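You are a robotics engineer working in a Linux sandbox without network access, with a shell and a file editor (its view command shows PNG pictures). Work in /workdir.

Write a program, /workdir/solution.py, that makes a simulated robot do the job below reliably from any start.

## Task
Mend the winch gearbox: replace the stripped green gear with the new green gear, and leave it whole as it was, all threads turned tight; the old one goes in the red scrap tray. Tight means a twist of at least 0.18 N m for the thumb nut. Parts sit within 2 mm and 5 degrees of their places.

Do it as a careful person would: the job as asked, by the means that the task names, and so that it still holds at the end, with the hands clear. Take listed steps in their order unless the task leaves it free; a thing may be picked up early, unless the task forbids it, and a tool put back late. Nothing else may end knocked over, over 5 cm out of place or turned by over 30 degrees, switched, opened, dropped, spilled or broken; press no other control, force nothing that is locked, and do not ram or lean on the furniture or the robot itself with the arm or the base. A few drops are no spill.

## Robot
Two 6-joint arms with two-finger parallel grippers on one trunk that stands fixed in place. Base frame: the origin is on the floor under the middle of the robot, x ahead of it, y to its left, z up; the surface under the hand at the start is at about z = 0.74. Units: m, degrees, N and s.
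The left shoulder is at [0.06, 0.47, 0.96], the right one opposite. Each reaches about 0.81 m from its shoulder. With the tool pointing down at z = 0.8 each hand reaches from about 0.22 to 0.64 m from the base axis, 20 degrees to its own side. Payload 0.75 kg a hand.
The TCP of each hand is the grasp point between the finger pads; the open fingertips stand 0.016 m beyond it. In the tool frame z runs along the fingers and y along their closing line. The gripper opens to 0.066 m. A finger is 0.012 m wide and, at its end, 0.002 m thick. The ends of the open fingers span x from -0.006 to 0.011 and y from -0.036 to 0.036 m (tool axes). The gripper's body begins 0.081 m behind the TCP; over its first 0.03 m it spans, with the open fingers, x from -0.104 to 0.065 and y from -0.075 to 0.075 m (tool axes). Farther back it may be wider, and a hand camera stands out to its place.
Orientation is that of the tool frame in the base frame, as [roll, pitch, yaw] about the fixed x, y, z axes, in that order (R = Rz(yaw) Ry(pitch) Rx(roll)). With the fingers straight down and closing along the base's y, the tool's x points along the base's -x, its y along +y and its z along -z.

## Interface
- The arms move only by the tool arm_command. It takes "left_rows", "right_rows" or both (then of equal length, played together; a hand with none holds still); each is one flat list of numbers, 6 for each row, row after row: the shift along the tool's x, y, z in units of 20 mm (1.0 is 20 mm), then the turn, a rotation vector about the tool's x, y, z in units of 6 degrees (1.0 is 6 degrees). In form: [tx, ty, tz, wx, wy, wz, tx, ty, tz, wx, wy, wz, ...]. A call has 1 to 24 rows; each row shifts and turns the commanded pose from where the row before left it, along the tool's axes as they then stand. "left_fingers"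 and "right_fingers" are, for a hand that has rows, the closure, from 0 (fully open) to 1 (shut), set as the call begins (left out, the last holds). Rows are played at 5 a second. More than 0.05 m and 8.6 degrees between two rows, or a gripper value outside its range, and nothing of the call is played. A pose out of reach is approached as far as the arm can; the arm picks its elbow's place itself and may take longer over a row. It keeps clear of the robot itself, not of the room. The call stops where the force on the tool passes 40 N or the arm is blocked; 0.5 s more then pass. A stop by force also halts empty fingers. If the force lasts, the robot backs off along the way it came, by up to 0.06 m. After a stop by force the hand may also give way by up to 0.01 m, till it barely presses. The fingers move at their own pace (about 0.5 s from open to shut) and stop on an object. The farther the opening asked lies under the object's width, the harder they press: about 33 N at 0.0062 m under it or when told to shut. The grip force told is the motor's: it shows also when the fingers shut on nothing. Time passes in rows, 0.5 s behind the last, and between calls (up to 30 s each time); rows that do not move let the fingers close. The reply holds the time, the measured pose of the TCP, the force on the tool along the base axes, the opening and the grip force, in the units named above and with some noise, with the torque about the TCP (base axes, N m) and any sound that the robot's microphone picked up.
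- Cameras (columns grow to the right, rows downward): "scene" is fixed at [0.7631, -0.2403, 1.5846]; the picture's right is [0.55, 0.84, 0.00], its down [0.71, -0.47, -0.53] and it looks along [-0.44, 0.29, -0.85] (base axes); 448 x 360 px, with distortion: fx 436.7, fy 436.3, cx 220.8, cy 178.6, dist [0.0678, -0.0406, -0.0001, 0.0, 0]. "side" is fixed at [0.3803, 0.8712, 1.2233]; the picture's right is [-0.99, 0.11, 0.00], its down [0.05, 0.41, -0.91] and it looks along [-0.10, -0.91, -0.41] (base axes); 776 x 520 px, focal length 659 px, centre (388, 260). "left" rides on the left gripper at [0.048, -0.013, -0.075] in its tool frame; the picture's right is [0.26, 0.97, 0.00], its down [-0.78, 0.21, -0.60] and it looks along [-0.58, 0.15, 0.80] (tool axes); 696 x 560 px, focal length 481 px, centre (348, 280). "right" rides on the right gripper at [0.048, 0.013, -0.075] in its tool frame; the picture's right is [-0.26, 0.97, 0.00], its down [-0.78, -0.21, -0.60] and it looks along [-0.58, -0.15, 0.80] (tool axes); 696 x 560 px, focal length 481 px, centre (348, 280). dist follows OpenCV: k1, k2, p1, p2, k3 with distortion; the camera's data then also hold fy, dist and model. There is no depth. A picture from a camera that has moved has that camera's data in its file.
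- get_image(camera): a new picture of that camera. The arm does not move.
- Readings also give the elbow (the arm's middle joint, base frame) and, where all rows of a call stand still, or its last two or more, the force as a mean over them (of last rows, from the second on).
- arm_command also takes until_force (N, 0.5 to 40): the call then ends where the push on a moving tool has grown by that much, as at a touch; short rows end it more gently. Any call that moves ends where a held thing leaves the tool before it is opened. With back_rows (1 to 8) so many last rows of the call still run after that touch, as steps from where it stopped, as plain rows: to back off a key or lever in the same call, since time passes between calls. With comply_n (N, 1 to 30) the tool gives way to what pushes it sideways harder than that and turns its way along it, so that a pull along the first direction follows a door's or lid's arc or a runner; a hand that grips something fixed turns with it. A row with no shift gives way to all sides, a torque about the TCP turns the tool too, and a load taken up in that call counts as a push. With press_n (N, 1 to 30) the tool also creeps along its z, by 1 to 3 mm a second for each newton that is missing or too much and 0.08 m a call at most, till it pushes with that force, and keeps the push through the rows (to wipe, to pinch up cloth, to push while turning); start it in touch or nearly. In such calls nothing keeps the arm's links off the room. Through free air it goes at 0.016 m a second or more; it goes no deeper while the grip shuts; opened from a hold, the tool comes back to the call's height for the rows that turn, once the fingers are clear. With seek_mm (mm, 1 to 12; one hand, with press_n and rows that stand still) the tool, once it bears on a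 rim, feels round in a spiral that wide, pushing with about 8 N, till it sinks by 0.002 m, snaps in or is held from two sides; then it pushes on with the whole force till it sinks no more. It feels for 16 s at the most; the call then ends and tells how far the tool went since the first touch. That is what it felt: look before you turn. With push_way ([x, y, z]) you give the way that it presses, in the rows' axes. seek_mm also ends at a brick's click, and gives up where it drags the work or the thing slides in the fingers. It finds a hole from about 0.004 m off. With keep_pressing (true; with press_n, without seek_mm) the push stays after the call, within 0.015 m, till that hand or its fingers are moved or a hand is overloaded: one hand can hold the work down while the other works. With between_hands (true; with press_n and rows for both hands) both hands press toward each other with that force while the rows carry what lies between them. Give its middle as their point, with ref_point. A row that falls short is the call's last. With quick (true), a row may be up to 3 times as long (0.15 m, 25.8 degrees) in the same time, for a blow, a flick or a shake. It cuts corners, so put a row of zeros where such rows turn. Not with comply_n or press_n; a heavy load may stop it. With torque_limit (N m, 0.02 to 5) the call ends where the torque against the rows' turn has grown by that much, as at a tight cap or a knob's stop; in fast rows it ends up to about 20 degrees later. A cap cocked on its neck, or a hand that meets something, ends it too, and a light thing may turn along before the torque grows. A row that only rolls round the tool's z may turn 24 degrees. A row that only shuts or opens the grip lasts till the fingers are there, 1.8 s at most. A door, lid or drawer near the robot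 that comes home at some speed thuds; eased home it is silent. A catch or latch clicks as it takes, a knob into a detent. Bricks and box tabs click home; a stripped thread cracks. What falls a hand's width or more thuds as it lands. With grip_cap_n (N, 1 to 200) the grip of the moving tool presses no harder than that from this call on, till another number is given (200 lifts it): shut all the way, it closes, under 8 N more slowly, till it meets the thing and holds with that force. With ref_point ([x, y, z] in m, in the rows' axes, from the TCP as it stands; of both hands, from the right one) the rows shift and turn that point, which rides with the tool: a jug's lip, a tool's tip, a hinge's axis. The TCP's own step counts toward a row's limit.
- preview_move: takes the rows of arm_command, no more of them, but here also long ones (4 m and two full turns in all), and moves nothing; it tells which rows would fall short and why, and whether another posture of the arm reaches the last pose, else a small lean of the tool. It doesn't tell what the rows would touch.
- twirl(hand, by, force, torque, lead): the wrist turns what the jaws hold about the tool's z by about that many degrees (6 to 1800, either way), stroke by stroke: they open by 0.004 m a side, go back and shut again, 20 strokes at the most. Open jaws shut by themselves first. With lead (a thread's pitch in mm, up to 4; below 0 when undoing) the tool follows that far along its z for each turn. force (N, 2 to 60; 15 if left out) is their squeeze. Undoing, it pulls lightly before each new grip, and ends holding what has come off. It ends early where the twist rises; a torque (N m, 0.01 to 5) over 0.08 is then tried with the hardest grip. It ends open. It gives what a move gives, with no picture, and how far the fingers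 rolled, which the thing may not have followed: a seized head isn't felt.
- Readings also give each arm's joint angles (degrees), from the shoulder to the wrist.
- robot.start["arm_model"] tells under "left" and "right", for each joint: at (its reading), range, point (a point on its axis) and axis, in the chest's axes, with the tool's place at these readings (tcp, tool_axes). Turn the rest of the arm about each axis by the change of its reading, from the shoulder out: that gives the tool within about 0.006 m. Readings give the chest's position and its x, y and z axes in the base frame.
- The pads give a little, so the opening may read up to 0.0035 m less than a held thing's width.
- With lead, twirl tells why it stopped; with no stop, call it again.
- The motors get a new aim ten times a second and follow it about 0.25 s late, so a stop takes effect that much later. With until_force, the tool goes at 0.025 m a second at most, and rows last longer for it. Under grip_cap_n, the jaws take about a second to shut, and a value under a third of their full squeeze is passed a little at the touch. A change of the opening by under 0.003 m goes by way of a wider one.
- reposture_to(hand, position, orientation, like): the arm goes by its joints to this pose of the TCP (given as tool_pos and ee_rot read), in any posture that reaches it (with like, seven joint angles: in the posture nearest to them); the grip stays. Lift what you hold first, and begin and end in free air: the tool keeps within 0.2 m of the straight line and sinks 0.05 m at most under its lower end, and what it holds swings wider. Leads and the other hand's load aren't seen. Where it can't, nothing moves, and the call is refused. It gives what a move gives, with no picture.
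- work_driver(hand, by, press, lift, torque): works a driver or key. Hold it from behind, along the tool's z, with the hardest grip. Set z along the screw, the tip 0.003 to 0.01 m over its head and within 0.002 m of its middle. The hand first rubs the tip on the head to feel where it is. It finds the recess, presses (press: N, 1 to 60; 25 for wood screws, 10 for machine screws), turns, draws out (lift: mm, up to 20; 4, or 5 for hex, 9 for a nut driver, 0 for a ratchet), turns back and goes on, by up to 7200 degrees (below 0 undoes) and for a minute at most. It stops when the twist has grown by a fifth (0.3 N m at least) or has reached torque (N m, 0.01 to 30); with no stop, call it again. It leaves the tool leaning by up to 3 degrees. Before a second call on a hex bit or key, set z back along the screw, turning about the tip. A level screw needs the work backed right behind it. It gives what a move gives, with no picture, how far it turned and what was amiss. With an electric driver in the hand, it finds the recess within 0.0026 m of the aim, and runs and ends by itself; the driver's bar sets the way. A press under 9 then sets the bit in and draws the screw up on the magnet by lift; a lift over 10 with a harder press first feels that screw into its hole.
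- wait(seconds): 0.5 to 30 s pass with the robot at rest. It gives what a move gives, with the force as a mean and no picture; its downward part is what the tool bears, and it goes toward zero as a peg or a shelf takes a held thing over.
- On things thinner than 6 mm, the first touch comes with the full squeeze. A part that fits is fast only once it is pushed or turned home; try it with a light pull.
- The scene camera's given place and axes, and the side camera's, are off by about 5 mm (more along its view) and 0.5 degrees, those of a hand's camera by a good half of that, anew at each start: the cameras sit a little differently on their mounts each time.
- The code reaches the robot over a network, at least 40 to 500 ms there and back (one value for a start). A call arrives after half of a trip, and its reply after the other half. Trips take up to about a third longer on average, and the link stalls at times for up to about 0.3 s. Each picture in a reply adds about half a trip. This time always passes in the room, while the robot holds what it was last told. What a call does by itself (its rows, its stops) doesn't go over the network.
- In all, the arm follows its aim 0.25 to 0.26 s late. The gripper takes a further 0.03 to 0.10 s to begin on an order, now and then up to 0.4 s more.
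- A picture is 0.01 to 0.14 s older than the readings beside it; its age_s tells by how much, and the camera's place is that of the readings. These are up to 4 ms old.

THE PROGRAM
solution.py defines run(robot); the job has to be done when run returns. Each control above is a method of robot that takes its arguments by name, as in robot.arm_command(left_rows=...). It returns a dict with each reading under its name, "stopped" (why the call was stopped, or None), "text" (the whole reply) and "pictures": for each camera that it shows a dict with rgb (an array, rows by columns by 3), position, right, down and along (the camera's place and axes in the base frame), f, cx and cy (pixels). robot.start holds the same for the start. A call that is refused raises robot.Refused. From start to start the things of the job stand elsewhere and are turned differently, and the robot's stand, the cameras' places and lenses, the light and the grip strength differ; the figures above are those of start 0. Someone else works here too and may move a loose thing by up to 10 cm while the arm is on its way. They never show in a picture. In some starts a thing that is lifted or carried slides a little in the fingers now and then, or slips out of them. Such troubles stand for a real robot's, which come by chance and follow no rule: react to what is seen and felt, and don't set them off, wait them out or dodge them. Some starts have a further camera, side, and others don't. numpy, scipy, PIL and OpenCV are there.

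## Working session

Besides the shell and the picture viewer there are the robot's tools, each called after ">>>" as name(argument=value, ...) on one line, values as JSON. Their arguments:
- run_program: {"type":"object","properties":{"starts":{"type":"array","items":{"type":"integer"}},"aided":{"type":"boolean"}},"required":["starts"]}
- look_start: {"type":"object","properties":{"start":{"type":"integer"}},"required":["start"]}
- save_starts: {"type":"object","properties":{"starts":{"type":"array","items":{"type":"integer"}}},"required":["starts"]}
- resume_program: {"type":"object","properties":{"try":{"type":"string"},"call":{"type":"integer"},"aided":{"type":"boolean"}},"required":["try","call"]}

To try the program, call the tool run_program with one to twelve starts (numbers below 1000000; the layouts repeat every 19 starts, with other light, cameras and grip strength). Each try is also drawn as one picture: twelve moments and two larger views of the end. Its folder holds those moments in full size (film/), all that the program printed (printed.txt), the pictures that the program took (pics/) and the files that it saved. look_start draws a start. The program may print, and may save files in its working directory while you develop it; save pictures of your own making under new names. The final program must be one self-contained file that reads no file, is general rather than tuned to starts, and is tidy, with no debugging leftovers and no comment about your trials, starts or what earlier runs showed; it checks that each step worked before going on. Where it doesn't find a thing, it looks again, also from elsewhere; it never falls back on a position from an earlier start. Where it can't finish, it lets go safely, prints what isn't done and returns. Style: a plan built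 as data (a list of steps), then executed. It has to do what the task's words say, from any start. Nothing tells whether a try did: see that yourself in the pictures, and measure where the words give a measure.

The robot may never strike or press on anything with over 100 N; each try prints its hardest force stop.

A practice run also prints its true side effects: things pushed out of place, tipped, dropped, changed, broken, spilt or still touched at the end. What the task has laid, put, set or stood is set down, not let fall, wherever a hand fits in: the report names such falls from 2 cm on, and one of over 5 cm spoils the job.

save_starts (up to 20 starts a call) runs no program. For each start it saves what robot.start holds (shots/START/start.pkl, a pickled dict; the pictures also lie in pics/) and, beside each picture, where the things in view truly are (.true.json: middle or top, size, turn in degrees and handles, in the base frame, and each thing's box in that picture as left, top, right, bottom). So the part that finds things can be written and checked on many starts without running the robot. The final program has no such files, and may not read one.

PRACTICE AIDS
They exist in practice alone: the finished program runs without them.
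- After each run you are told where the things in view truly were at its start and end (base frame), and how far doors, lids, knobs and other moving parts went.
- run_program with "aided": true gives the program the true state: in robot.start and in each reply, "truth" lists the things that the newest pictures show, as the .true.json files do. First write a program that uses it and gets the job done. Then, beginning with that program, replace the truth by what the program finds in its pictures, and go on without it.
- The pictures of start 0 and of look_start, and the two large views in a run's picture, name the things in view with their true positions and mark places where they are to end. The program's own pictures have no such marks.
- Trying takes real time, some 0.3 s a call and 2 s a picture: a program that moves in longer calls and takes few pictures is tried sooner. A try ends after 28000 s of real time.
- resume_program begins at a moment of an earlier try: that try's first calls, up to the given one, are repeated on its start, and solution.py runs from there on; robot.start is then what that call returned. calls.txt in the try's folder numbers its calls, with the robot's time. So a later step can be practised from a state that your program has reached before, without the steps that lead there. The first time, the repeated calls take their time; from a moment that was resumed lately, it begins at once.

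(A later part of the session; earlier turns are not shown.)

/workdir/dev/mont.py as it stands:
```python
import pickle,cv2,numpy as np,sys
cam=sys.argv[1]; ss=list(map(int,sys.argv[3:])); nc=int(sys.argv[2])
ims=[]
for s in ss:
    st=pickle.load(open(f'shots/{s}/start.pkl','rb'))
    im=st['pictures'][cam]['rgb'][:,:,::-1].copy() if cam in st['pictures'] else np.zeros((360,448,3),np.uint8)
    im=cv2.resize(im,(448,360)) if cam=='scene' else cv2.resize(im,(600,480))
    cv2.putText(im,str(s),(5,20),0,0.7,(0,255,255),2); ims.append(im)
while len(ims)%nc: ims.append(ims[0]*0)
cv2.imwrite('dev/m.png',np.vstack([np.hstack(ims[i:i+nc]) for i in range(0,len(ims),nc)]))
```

View /workdir/dev/m.png

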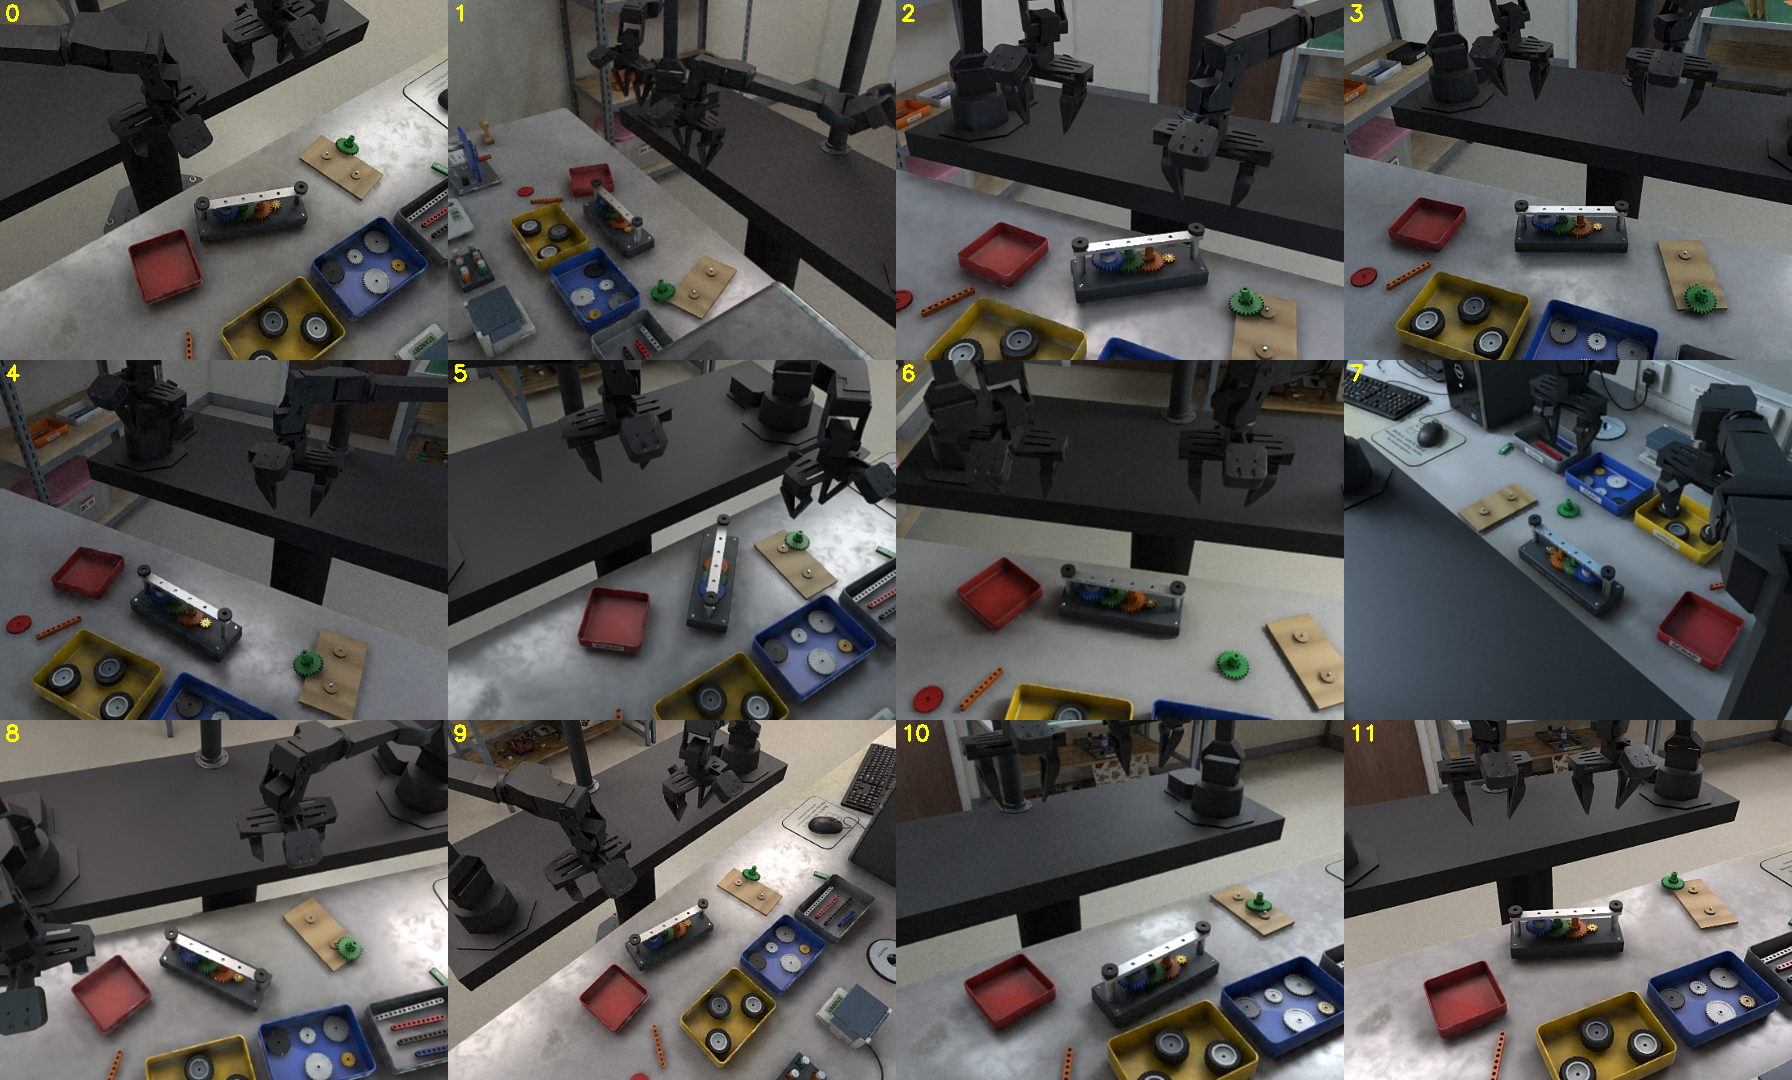

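```bash
cd /workdir; python3 dev/mont.py left 3 2 5 12 13 18 15; cp dev/m.png dev/m1.png; python3 dev/mont.py side 3 2 5 12 13 18 15
```

```text
(no output)
```

View /workdir/dev/m1.png

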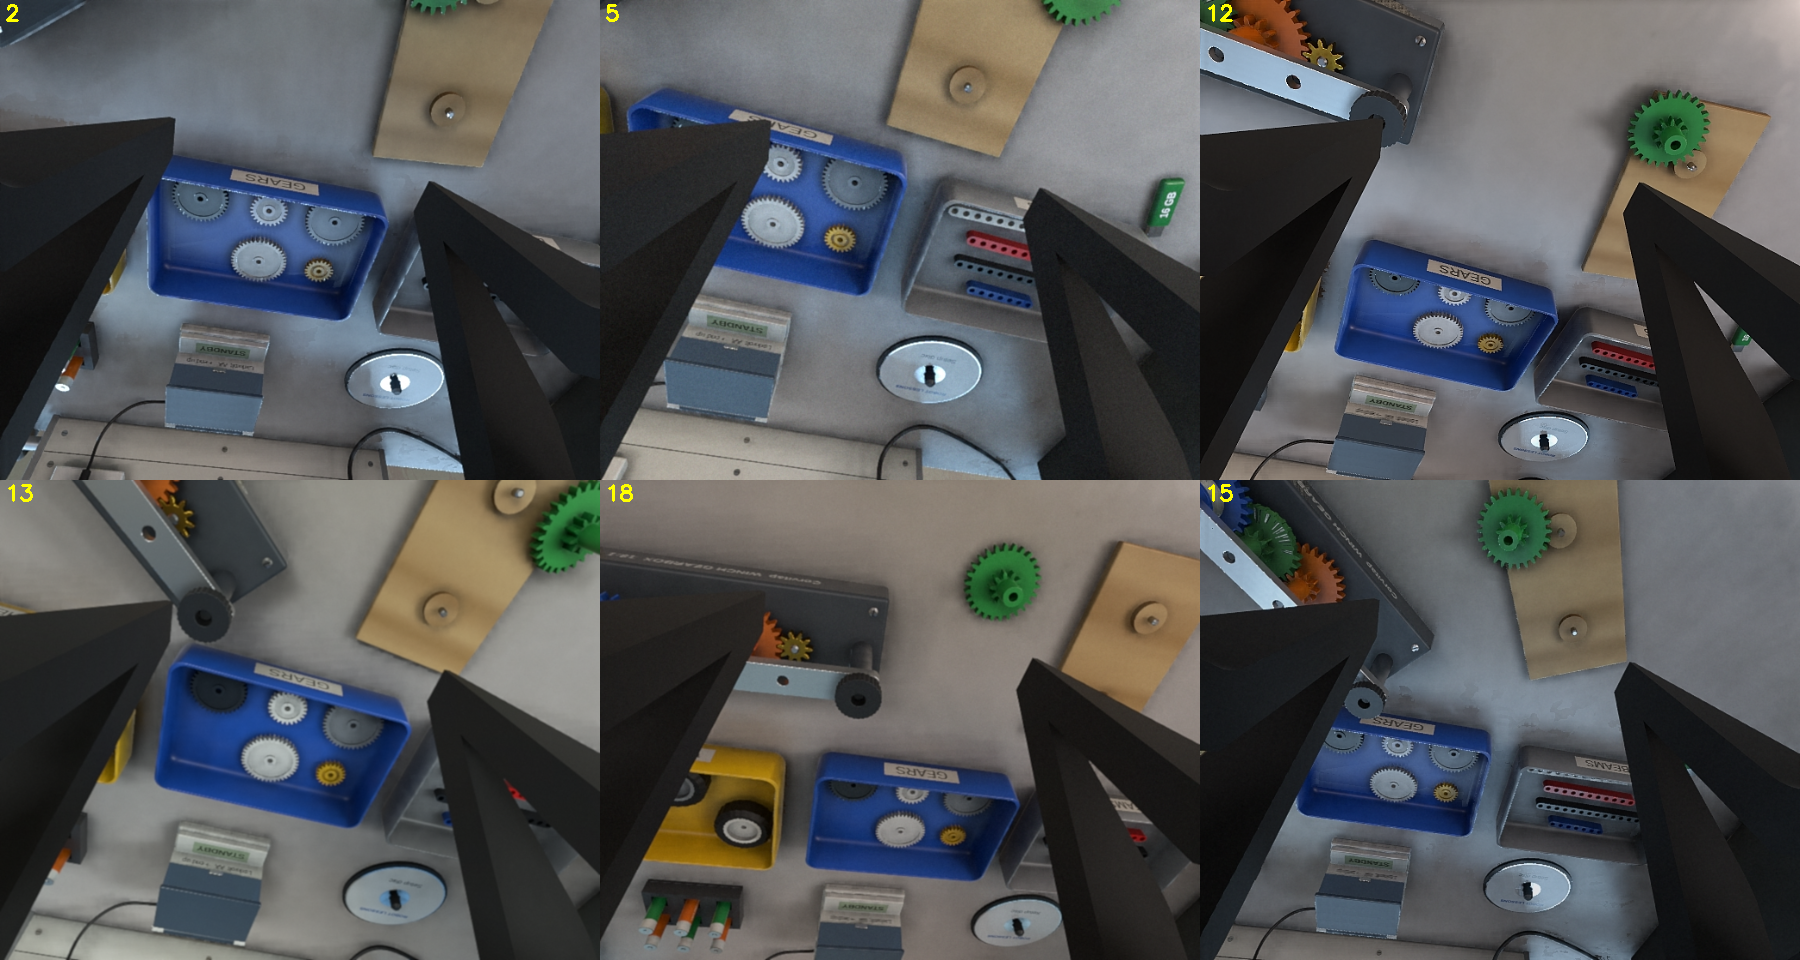

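View /workdir/dev/m.png

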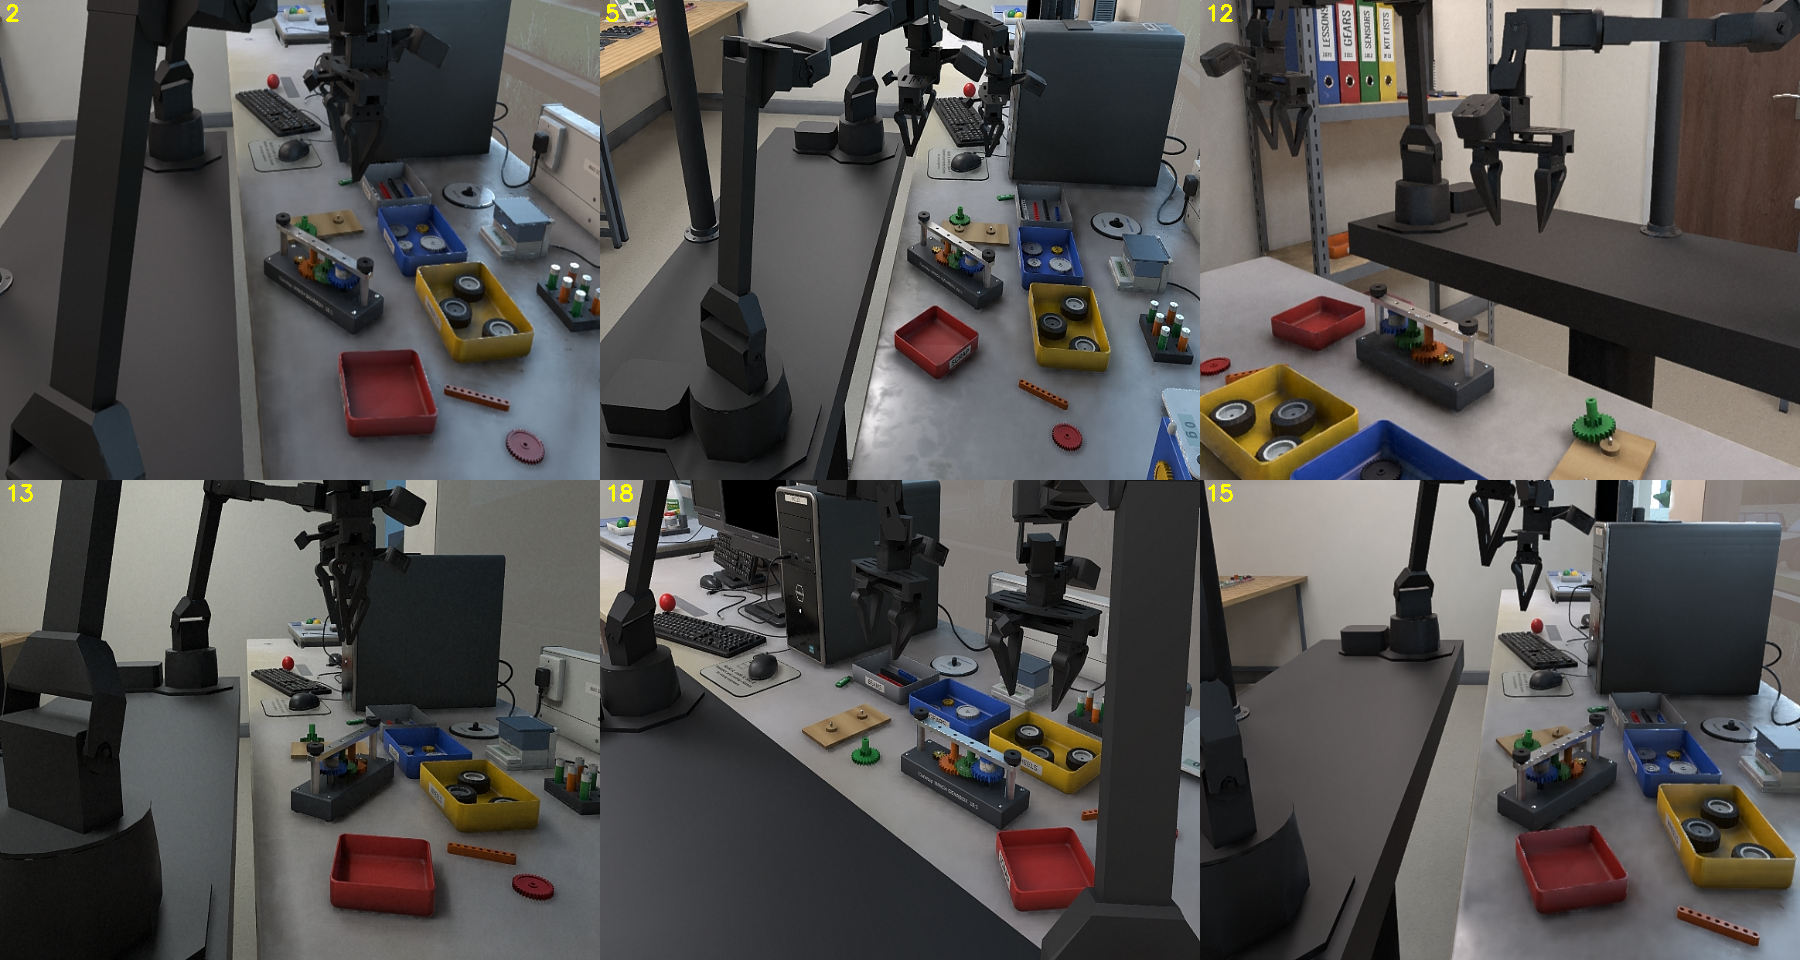

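```bash
cd /workdir; cat > dev/reach.py <<'E'
import json,pickle,glob,sys,numpy as np
for s in range(19):
    T={}
    for f in glob.glob(f'shots/{s}/pics/*.true.json'):
        for t in json.load(open(f))['things']:
            T[(t['name'],tuple(t.get('centre',t.get('top'))))]=t
    def d(p): return '%3d/%3d'%(1000*np.hypot(p[0]-.06,p[1]-.47),1000*np.hypot(p[0]-.06,p[1]+.47))
    out=f'{s:2d} '
    for n,a in (('thumb nut','nut'),('bridge bar','bar'),('blue drum gear','blue'),('stripped green gear','old'),('green gear','new'),('red scrap tray','tray'),('peg board','peg')):
        ps=sorted([k[1] for k in T if k[0]==n],key=lambda p:p[1])
        out+=f' {a} '+' '.join(d(p) for p in ps)
    print(out)
E
python3 dev/reach.py
cat > solution.py <<'E'
import numpy as np, time, os, pickle
from scipy.spatial.transform import Rotation as Rot
def pose(r,h):
    return np.array(r[h+'_tool_pos']), Rot.from_euler('xyz',r[h+'_ee_rot'],degrees=True).as_matrix()
def rows_to(p0,R0,p1,R1,step=0.03,ang=8.0):
    rv=Rot.from_matrix(R0.T@R1).as_rotvec()
    n=int(max(1,np.ceil(np.linalg.norm(p1-p0)/step),np.ceil(np.degrees(np.linalg.norm(rv))/ang)))
    rows=[];R=R0
    for i in range(n):
        rows.append(list(R.T@(p1-p0)/n/0.02)+list(np.degrees(rv/n)/6))
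        R=R@Rot.from_rotvec(rv/n).as_matrix()
    return rows
def down(yaw,tilt=0):
    return Rot.from_euler('z',yaw,degrees=True).as_matrix()@Rot.from_euler('y',-tilt,degrees=True).as_matrix()@np.diag([-1.,1,-1])
def run(robot):
    r=robot.start
    print(os.getcwd(),os.listdir('.'),[a for a in dir(robot) if not a.startswith('_')])
    T={t['name']:t for t in r['truth']}
    print(r['truth'][:2])
    cmd={h:pose(r,h) for h in('left','right')}
    def go(h,p,R,**k):
        rows=rows_to(*cmd[h],np.array(p),R)
        while rows:
            t=time.time()
            r=robot.arm_command(**{h+'_rows':[float(x) for w in rows[:24] for x in w]},**k); rows=rows[24:]
        cmd[h]=(np.array(p),R)
        q,Q=pose(r,h)
        print('go',h,np.round(p,4),'err mm',np.round((q-p)*1000,1),'deg',np.round(np.degrees(Rot.from_matrix(Q@R.T).as_rotvec()),1),r['stopped'],list(r['pictures']),r['clock'],r[h+'_force'],r[h+'_joint angles'],round(time.time()-t,2))
        return r
    c=np.array(T['gearbox case']['centre'])
    r=go('left',[0.3,0.33,1.0],down(0))
    print(r['text']); print(list(r))
    for p,yaw,tilt in (([0,0,0.15],0,0),([0,0,0.10],0,0),([0,-0.05,0.09],0,0),([0,-0.1,0.09],0,0),([0,-0.02,0.08],45,0),([-0.05,-0.03,0.1],0,20),([-0.07,-0.03,0.07],0,35),([0,0,0.15],0,-20)):
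        go('right',c+p,down(yaw,tilt))
        r=robot.get_image(camera='right')
        print(r['text'][:300] if p==[0,0,0.15] else '',pose(r,'right')[0])
E
```

```text
 0  nut 616/542 531/736 bar 567/639 blue 592/586 old 577/621 new 374/889 tray 736/487 peg 423/856
 1  nut 816/459 647/583 bar 730/515 blue 776/484 old 746/506 new 561/719 tray 910/368 peg 473/700
 2  nut 596/551 396/642 bar 496/589 blue 550/567 old 514/584 new 355/757 tray 734/424 peg 367/809
 3  nut 682/538 492/650 bar 587/588 blue 639/558 old 605/580 new 477/859 tray 877/455 peg 428/805
 4  nut 778/490 634/642 bar 702/562 blue 742/522 old 717/550 new 508/744 tray 921/421 peg 466/781
 5  nut 600/577 405/628 bar 502/595 blue 555/583 old 519/593 new 348/803 tray  peg 406/780
 6  nut 693/432 522/596 bar 605/511 blue 653/467 old 623/497 new 495/733 tray 823/356 peg 389/836
 7  nut 634/417 451/593 bar 541/503 blue 591/456 old 558/489 new 503/705 tray 817/355 peg 335/766
 8  nut 708/355 632/555 bar 664/454 blue 687/400 old 673/436 new 435/715 tray 863/320 peg 427/654
 9  nut 785/369 626/532 bar 703/446 blue 746/403 old 719/433 new 436/724 tray 906/365 peg 496/695
10  nut 663/593 504/735 bar 581/660 blue 625/622 old 596/649 new 322/893 tray 726/415 peg 319/878
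11  nut 691/456 574/642 bar 628/548 blue 661/497 old 641/532 new 344/792 tray 859/460 peg 406/843
12  nut 767/415 594/560 bar 678/483 blue 725/444 old 695/471 new 432/702 tray 912/363 peg 448/764
13  nut 572/485 523/682 bar 540/583 blue 556/530 old 546/565 new 323/831 tray 788/365 peg 380/790
14  nut 575/481 378/634 bar 476/553 blue 530/512 old 495/540 new 318/734 tray 716/399 peg 
15  nut 668/428 621/628 bar 638/528 blue 652/474 old 644/510 new 480/629 tray 815/388 peg 458/689
16  nut 548/518 502/716 bar 516/617 blue 532/563 old 523/599 new 355/908 tray 719/428 peg 421/847
17  nut 621/449 543/649 bar 575/548 blue 599/494 old 584/530 new 498/838 tray 849/385 peg 429/820
18  nut 685/525 523/674 bar 601/595 blue 647/556 old 618/583 new 416/728 tray 757/396 peg 386/849
```

>>> run_program(starts=[12], aided=true)

```text
start 12: the program crashed; ended at 6 s after 3 calls; force stops 0; side effects: none; picture: runs/002_start12/film.png
truly, at the start (base frame, m): gearbox case middle [0.394, -0.121, 0.786], turned -91.0 degrees; orange gear middle [0.394, -0.103, 0.795], turned -91.0 degrees; green gear middle [0.364, 0.163, 0.77], turned -46.0 degrees; blue drum gear middle [0.393, -0.175, 0.804], turned -91.0 degrees; bridge bar middle [0.394, -0.121, 0.822], turned -91.0 degrees; thumb nut middle [0.395, -0.021, 0.832], turned -91.0 degrees; thumb nut middle [0.393, -0.221, 0.832], turned -91.0 degrees; stripped green gear middle [0.396, -0.139, 0.8], turned -91.0 degrees; winch scrap top [0.41, -0.373, 0.744], turned -81.0 degrees; red scrap tray middle [0.41, -0.373, 0.755], turned -81.0 degrees; peg board middle [0.421, 0.204, 0.752], turned -81.0 degrees; thirty-six-tooth gear middle [0.58, 0.011, 0.747], turned -78.0 degrees; twenty-four-tooth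 gear middle [0.58, 0.07, 0.747], turned -50.0 degrees; thirty-six-tooth gear middle [0.59, -0.39, 0.743], turned -90.0 degrees; nine-hole beam middle [0.56, -0.31, 0.745], turned -28.0 degrees; forty-tooth gear middle [0.58, 0.129, 0.747], turned -126.0 degrees
truly, at the end (base frame, m): gearbox case middle [0.394, -0.121, 0.786], turned -91.0 degrees; orange gear middle [0.394, -0.103, 0.795], turned -91.0 degrees; green gear middle [0.364, 0.163, 0.77], turned -46.0 degrees; blue drum gear middle [0.393, -0.175, 0.804], turned -91.0 degrees; bridge bar middle [0.394, -0.121, 0.822], turned -91.0 degrees; thumb nut middle [0.395, -0.021, 0.832], turned -91.0 degrees; thumb nut middle [0.393, -0.221, 0.832], turned -91.0 degrees; stripped green gear middle [0.396, -0.139, 0.8], turned -91.0 degrees; winch scrap top [0.41, -0.373, 0.744], turned -81.0 degrees; model wheel middle [0.594, -0.15, 0.755], turned -58.0 degrees; wheels tray middle [0.62, -0.15, 0.76], turned -90.0 degrees; thirty-six-tooth gear middle [0.58, 0.011, 0.747], turned -78.0 degrees; peg board middle [0.421, 0.204, 0.752], turned -81.0 degrees; model wheel middle [0.646, -0.09, 0.755], turned -52.0 degrees; red scrap tray middle [0.41, -0.373, 0.755], turned -81.0 degrees; nine-hole beam middle [0.56, -0.31, 0.745], turned -28.0 degrees
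truly, parts that move: generator crank turns from 0 (shut) to 360 (open) degrees: -0 at the start, -0 to -0 on the way, -0 at the end; generator pinion turns from 0 (shut) to 360 (open) degrees: 0 at the start, 0 to 0 on the way, 0 at the end
/workdir/runs/002_start12 ['.link', 'solution.py', 'printed.txt', 'pics'] ['Refused', 'start']
[{'name': 'gearbox case', 'centre': [0.394, -0.121, 0.786], 'size': [0.23, 0.08, 0.093], 'yaw': -91.0, 'tilt': 0, 'foot_top_z': [0.74, 0.833]}, {'name': 'orange gear', 'centre': [0.394, -0.103, 0.795], 'size': [0.055, 0.056, 0.043], 'yaw': -91.0, 'tilt': 0, 'foot_top_z': [0.774, 0.817]}]
go left [0.3  0.33 1.  ] err mm [ 1.9 -1.7 -0.9] deg [-0.3 -0.   0.1] None [] 2.8 [7.0, -4.6, 0.8] [30.1, -13.6, 0.0, 116.4, 0.3, 77.0, 30.1] 1.24
clock: 2.8
left_tool_pos: [0.3019, 0.3283, 0.9991]
left_ee_rot: [-179.7, 0.0, -179.9]
left_force: [7.0, -4.6, 0.8]
left_ft_torque: [-0.08, -0.24, 0.06]
left_width: 0.0659
left_finger_force: 0.0
left_joint angles: [30.1, -13.6, 0.0, 116.4, 0.3, 77.0, 30.1]
left_elbow: [0.049, 0.476, 1.2661]
right_tool_pos: [0.4265, -0.4168, 1.0246]
right_ee_rot: [180.0, -0.7, -179.9]
right_force: [1.0, 1.1, 0.6]
right_ft_torque: [0.08, 0.19, 0.04]
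right_width: 0.0659
right_finger_force: 0.0
right_joint angles: [8.2, 2.9, 0.0, 93.3, 0.1, 84.6, 8.0]
right_elbow: [0.134, -0.459, 1.257]
left joints allow a turn about the tool's z of: [200.0, -140.0]
chest position: [0.0002, -0.0001, 0.9602]
chest axes: [[1.0, 0.0, 0.0], [0.0, 1.0, 0.0], [0.0, 0.0, 1.0]]
['stopped', 'text', 'clock', 'left_tool_pos', 'left_ee_rot', 'left_force', 'left_ft_torque', 'left_width', 'left_finger_force', 'left_joint angles', 'left_elbow', 'right_tool_pos', 'right_ee_rot', 'right_force', 'right_ft_torque', 'right_width', 'right_finger_force', 'right_joint angles', 'right_elbow', "left joints allow a turn about the tool's z of", 'chest position', 'chest axes', 'truth', 'pictures']
go right [ 0.394 -0.121  0.936] err mm [-0.7 -2.4 -0.9] deg [-0.6 -0.   0.3] None [] 5.7 [-8.0, -9.7, -3.0] [46.3, 27.1, 0.0, 75.5, -0.4, 77.8, 46.0] 1.22
Traceback (most recent call last):
  File "solution.py", line 36, in run
    print(r['text'][:300] if p==[0,0,0.15] else '',pose(r,'right')[0])
                                                   ~~~~^^^^^^^^^^^
  File "solution.py", line 4, in pose
    return np.array(r[h+'_tool_pos']), Rot.from_euler('xyz',r[h+'_ee_rot'],degrees=True).as_matrix()
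                    ~^^^^^^^^^^^^^^^
KeyError: 'right_tool_pos'
```

```bash
cd /workdir; sed -i "s/print(r\['text'\]\[:300\] if p==\[0,0,0.15\] else '',pose(r,'right')\[0\])/print(list(r),r['text'][:200]) if p==[0,0,0.15] else 0/; /os.getcwd/d; /r\['truth'\]\[:2\]/d; /print(r\['text'\]); print(list/d" solution.py; tail -8 solution.py
```

```text
        print('go',h,np.round(p,4),'err mm',np.round((q-p)*1000,1),'deg',np.round(np.degrees(Rot.from_matrix(Q@R.T).as_rotvec()),1),r['stopped'],list(r['pictures']),r['clock'],r[h+'_force'],r[h+'_joint angles'],round(time.time()-t,2))
        return r
    c=np.array(T['gearbox case']['centre'])
    r=go('left',[0.3,0.33,1.0],down(0))
    for p,yaw,tilt in (([0,0,0.15],0,0),([0,0,0.10],0,0),([0,-0.05,0.09],0,0),([0,-0.1,0.09],0,0),([0,-0.02,0.08],45,0),([-0.05,-0.03,0.1],0,20),([-0.07,-0.03,0.07],0,35),([0,0,0.15],0,-20)):
        go('right',c+p,down(yaw,tilt))
        r=robot.get_image(camera='right')
        print(list(r),r['text'][:200]) if p==[0,0,0.15] else 0
```

>>> run_program(starts=[12], aided=true)

```text
start 12: the program ran to its end; ended at 16 s after 17 calls; force stops 0; side effects: none; picture: runs/003_start12/film.png
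truly, at the start (base frame, m): gearbox case middle [0.394, -0.121, 0.786], turned -91.0 degrees; orange gear middle [0.394, -0.103, 0.795], turned -91.0 degrees; green gear middle [0.364, 0.163, 0.77], turned -46.0 degrees; blue drum gear middle [0.393, -0.175, 0.804], turned -91.0 degrees; bridge bar middle [0.394, -0.121, 0.822], turned -91.0 degrees; thumb nut middle [0.395, -0.021, 0.832], turned -91.0 degrees; thumb nut middle [0.393, -0.221, 0.832], turned -91.0 degrees; stripped green gear middle [0.396, -0.139, 0.8], turned -91.0 degrees; winch scrap top [0.41, -0.373, 0.744], turned -81.0 degrees; red scrap tray middle [0.41, -0.373, 0.755], turned -81.0 degrees; peg board middle [0.421, 0.204, 0.752], turned -81.0 degrees; thirty-six-tooth gear middle [0.58, 0.011, 0.747], turned -78.0 degrees; twenty-four-tooth gear middle [0.58, 0.07, 0.747], turned -50.0 degrees; thirty-six-tooth gear middle [0.59, -0.39, 0.743], turned -90.0 degrees; nine-hole beam middle [0.56, -0.31, 0.745], turned -28.0 degrees; forty-tooth gear middle [0.58, 0.129, 0.747], turned -126.0 degrees
truly, at the end (base frame, m): gearbox case middle [0.394, -0.121, 0.786], turned -91.0 degrees; orange gear middle [0.394, -0.103, 0.795], turned -91.0 degrees; green gear middle [0.364, 0.163, 0.77], turned -46.0 degrees; blue drum gear middle [0.393, -0.175, 0.804], turned -91.0 degrees; bridge bar middle [0.394, -0.121, 0.822], turned -91.0 degrees; thumb nut middle [0.395, -0.021, 0.832], turned -91.0 degrees; thumb nut middle [0.393, -0.221, 0.832], turned -91.0 degrees; stripped green gear middle [0.396, -0.139, 0.8], turned -91.0 degrees; winch scrap top [0.41, -0.373, 0.744], turned -81.0 degrees; model wheel middle [0.594, -0.15, 0.755], turned -58.0 degrees; wheels tray middle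 [0.62, -0.15, 0.76], turned -90.0 degrees; thirty-six-tooth gear middle [0.58, 0.011, 0.747], turned -78.0 degrees; model wheel middle [0.646, -0.09, 0.755], turned -52.0 degrees; peg board middle [0.421, 0.204, 0.752], turned -81.0 degrees; nine-hole beam middle [0.56, -0.31, 0.745], turned -28.0 degrees; red scrap tray middle [0.41, -0.373, 0.755], turned -81.0 degrees
truly, parts that move: generator crank turns from 0 (shut) to 360 (open) degrees: -0 at the start, -0 to -0 on the way, -0 at the end; generator pinion turns from 0 (shut) to 360 (open) degrees: 0 at the start, 0 to 0 on the way, 0 at the end
go left [0.3  0.33 1.  ] err mm [ 1.9 -1.7 -0.9] deg [-0.3 -0.   0.1] None [] 2.8 [7.0, -4.6, 0.8] [30.1, -13.6, 0.0, 116.4, 0.3, 77.0, 30.1] 1.3
go right [ 0.394 -0.121  0.936] err mm [-0.7 -2.4 -0.9] deg [-0.6 -0.   0.3] None [] 5.7 [-8.0, -9.7, -3.0] [46.3, 27.1, 0.0, 75.5, -0.4, 77.8, 46.0] 1.19
['stopped', 'text', 'taken', 'truth', 'pictures'] taken
go right [ 0.394 -0.121  0.886] err mm [1.4 0.2 3.4] deg [-0.3 -0.4  0.4] None [] 6.8 [0.7, 1.6, 4.2] [46.3, 30.0, 0.0, 79.7, -0.5, 70.4, 46.1] 0.47
go right [ 0.394 -0.171  0.876] err mm [ 0.9 -1.9 -8.7] deg [-1.3  0.7 -0.1] None [] 7.9 [9.3, 9.3, -2.8] [41.8, 26.0, 0.0, 91.0, -0.5, 64.4, 42.1] 0.53
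go right [ 0.394 -0.221  0.876] err mm [ 1.5 -1.  -7.5] deg [-1.1  0.7 -0.1] None [] 9.0 [10.6, 6.7, -3.0] [36.7, 20.8, 0.0, 99.4, -0.5, 61.0, 37.0] 0.44
go right [ 0.394 -0.141  0.866] err mm [ 0.9 -3.4 -0.8] deg [-0.3 -0.4 -0.4] None [] 10.9 [-7.7, -7.7, -0.7] [44.4, 28.7, 0.0, 86.9, -0.6, 64.4, 0.0] 0.77
go right [ 0.344 -0.151  0.886] err mm [ 1.9 -0.8 -7.2] deg [-1.2  0.4  0.1] None [] 13.0 [7.1, 9.3, -2.9] [55.8, 15.9, 0.0, 107.6, -22.6, 48.6, 69.4] 0.84
go right [ 0.324 -0.151  0.856] err mm [ 3.4 -0.1  3.5] deg [ 0.2 -0.3 -0.5] None [] 14.1 [0.2, 0.3, 3.7] [64.5, 15.8, 0.0, 118.5, -51.6, 41.7, 103.6] 0.46
go right [ 0.394 -0.121  0.936] err mm [ 1.5 -2.5 -2.2] deg [-0.9 -0.6 -0.2] None [] 16.1 [-11.2, -9.3, -1.6] [41.0, 38.8, 0.0, 57.7, 12.1, 98.7, 41.5] 0.91
['stopped', 'text', 'taken', 'truth', 'pictures'] taken
```

```bash
cd /workdir; ls runs/003_start12 runs/003_start12/pics; cat runs/003_start12/calls.txt | cut -c1-200 | head; cat > dev/m.py <<'E'
import cv2,numpy as np,sys,glob,os
# m.py ncols scale files...
nc=int(sys.argv[1]); sc=float(sys.argv[2]); ims=[]
for f in sys.argv[3:]:
    im=cv2.imread(f)
    im=cv2.resize(im,None,fx=sc,fy=sc,interpolation=cv2.INTER_AREA if sc<1 else cv2.INTER_CUBIC)
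    if ims and im.shape!=ims[0].shape: im=cv2.resize(im,ims[0].shape[1::-1])
    cv2.putText(im,os.path.basename(f)[:-4],(5,18),0,0.55,(0,255,255),1); ims.append(im)
while len(ims)%nc: ims.append(ims[0]*0)
cv2.imwrite('/workdir/dev/m.png',np.vstack([np.hstack(ims[i:i+nc]) for i in range(0,len(ims),nc)]))
E
python3 dev/m.py 3 1 $(ls runs/003_start12/pics/*right.png | tail -8 | head -7 | sed 4d)
```

```text
runs/003_start12:
calls.txt
film
film.png
pics
printed.txt
solution.py

runs/003_start12/pics:
000_left.json
000_left.png
000_right.json
000_right.png
000_scene.json
000_scene.png
000_side.json
000_side.png
004_right.json
004_right.png
006_right.json
006_right.png
008_right.json
008_right.png
010_right.json
010_right.png
013_right.json
013_right.png
015_right.json
015_right.png
017_right.json
017_right.png
020_right.json
020_right.png
1 2.8 s arm_command
2 5.7 s arm_command
3 5.8 s get_image
4 6.8 s arm_command
5 6.9 s get_image
6 7.9 s arm_command
7 7.9 s get_image
8 9.0 s arm_command
9 9.0 s get_image
10 10.9 s arm_command
```

View /workdir/dev/m.png

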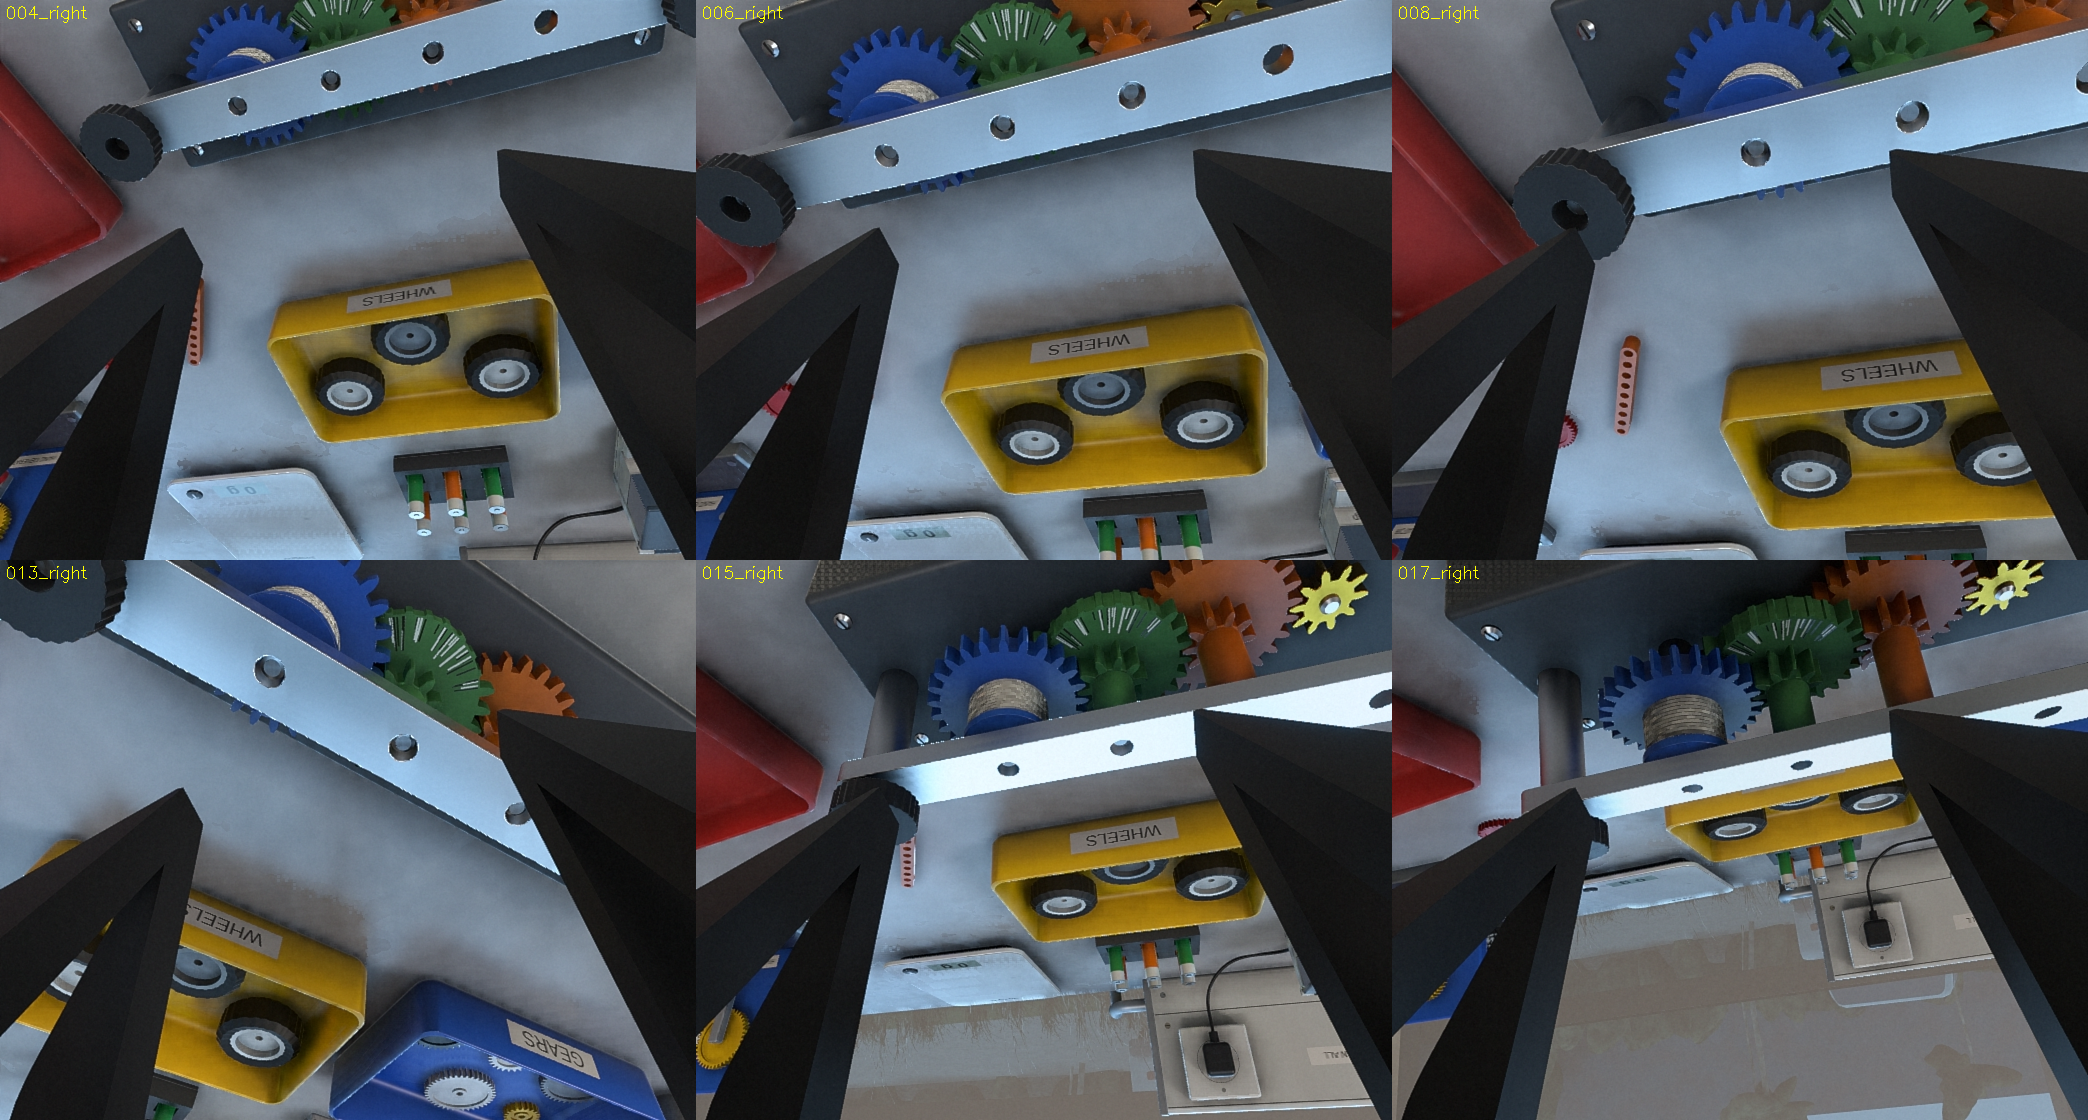

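```bash
cd /workdir; df -h . | tail -1; cat > dev/kin.py <<'E'
import numpy as np
from scipy.spatial.transform import Rotation as Rot
def rot(v): return Rot.from_rotvec(v).as_matrix()
def rvec(R): return Rot.from_matrix(R).as_rotvec()
def pose(r,h):
    return np.array(r[h+'_tool_pos']), Rot.from_euler('xyz',r[h+'_ee_rot'],degrees=True).as_matrix()
def rows_to(p0,R0,p1,R1,step=0.03,ang=8.0):
    rv=rvec(R0.T@R1)
    n=int(max(1,np.ceil(np.linalg.norm(p1-p0)/step),np.ceil(np.degrees(np.linalg.norm(rv))/ang)))
    rows=[];R=R0
    for i in range(n):
        rows.append(list(R.T@(p1-p0)/n/0.02)+list(np.degrees(rv/n)/6))
        R=R@rot(rv/n)
    return rows
def down(yaw,tilt=0,az=None):
    az=yaw if az is None else az
    return rot(np.radians(tilt)*np.array([np.sin(np.radians(az)),-np.cos(np.radians(az)),0]))@rot([0,0,np.radians(yaw)])@np.diag([-1.,1,-1])
class Kin:
    def __init__(s,start,h):
        m=start['arm_model'][h]; k=[0,1,3,4,5,6]; s.k=k
        s.q0=np.radians(np.array(m['at'])[k]); s.pt=np.array(m['point'])[k]+[0,0,0.96]
        a=np.array(m['axis'])[k]; s.ax=a/np.linalg.norm(a,axis=1)[:,None]
        s.p0=np.array(m['tcp'])+[0,0,0.96]; s.R0=Rot.from_matrix(np.array(m['tool_axes']).T).as_matrix()
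        s.rng=np.radians(np.array(m['range'])[k])
    def chain(s,q):
        R=np.eye(3);t=np.zeros(3);P=[];A=[]
        for i in range(6):
            P.append(R@s.pt[i]+t);A.append(R@s.ax[i])
            Q=rot(s.ax[i]*(q[i]-s.q0[i])); t=t+R@(s.pt[i]-Q@s.pt[i]); R=R@Q
        return R@s.p0+t,R@s.R0,np.array(P),np.array(A)
    def fk(s,q): return s.chain(q)[:2]
    def jac(s,q):
        p,R,P,A=s.chain(q); return np.vstack([np.cross(A,p-P).T,A.T])
    def ik(s,p,R,q):
        q=q.copy()
        for _ in range(30):
            a,B=s.fk(q); e=np.r_[p-a,rvec(R@B.T)]
            if np.abs(e).max()<1e-7: break
            J=s.jac(q); d=np.linalg.solve(J.T@J+1e-7*np.eye(6),J.T@e); q+=d*min(1,0.3/np.abs(d).max())
        return q
    def read(s,r,h): return np.radians(np.array(r[h+'_joint angles'])[s.k])
E
cat > dev/exp_head.py <<'E'
import pickle,time
class X:
    def __init__(s,robot):
        s.robot=robot; s.r=robot.start; s.cmd={h:pose(s.r,h) for h in('left','right')}; s.log=[]
        s.T={t['name']:t for t in s.r.get('truth',[])}
        s.K={h:Kin(robot.start,h) for h in s.cmd} if 'arm_model' in robot.start else None
        s.log.append(('start',{k:v for k,v in robot.start.items()}))
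    def go(s,h,p,R,step=0.03,ang=8.0,still=0,tag='',**k):
        rows=rows_to(*s.cmd[h],np.array(p),R,step,ang)+[[0]*6]*still
        while rows:
            s.r=s.robot.arm_command(**{h+'_rows':[float(x) for w in rows[:24] for x in w]},**k); rows=rows[24:]
        s.cmd[h]=(np.array(p),R)
        s.log.append(('go',h,np.array(p),R,dict(s.r),tag))
        return s.r
    def pic(s,h,tag=''):
        r=s.robot.get_image(camera=h); s.log.append(('pic',h,r['pictures'][h],dict(s.r),tag)); return r['pictures'][h]
    def save(s): pickle.dump(s.log,open('log.pkl','wb'))
E
cat > dev/e2.py <<'E'
def run(robot):
    x=X(robot); c=np.array(x.T['gearbox case']['centre']); rng=np.random.default_rng(int(c[0]*1e4))
    park={'left':[0.28,0.36,1.02],'right':[0.28,-0.36,1.02]}
    for h,o in(('right','left'),('left','right')):
        x.go(o,park[o],down(0))
        sh=np.array([0.06,0.47 if h=='left' else -0.47])
        n=0
        while n<16:
            yaw=rng.uniform(-60,60)+(30 if h=='right' else -30); d=rng.uniform(0.0,0.07); z=rng.uniform(0.89,1.0)
            a=np.radians(x.T['gearbox case']['yaw']); u=np.array([np.cos(a),np.sin(a),0])*rng.uniform(-.07,.07)
            p=c+u-d*np.array([np.cos(np.radians(yaw)),np.sin(np.radians(yaw)),0]); p[2]=z
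            R=down(yaw,rng.uniform(0,20),np.degrees(np.arctan2(*(p[:2]-sh)[::-1]))+rng.uniform(-90,90))
            if np.linalg.norm(p-0.2*R[:,2]-[*sh,0.96])>0.595: continue
            x.go(h,p,R,still=1,**{h+'_fingers':float(rng.choice([0,0,0,0.5,0.8,1]))}); x.pic(h); n+=1
        # small steps
        R=down(0); p=np.array([c[0]-0.04,c[1]+(0.06 if h=='left' else -0.06),0.92])
        x.go(h,p,R,**{h+'_fingers':0.0})
        for ax in range(3):
            for sg,m in((1,5),(-1,8),(1,3)):
                for i in range(m):
                    p=p+np.eye(3)[ax]*sg*0.003; x.go(h,p,R,tag='step')
                    if i==m-1: x.pic(h,'step')
    x.save()
E
cat dev/kin.py dev/exp_head.py dev/e2.py > solution.py
```

```text
/dev/vda        252G  1.5G   80G   2% /
```

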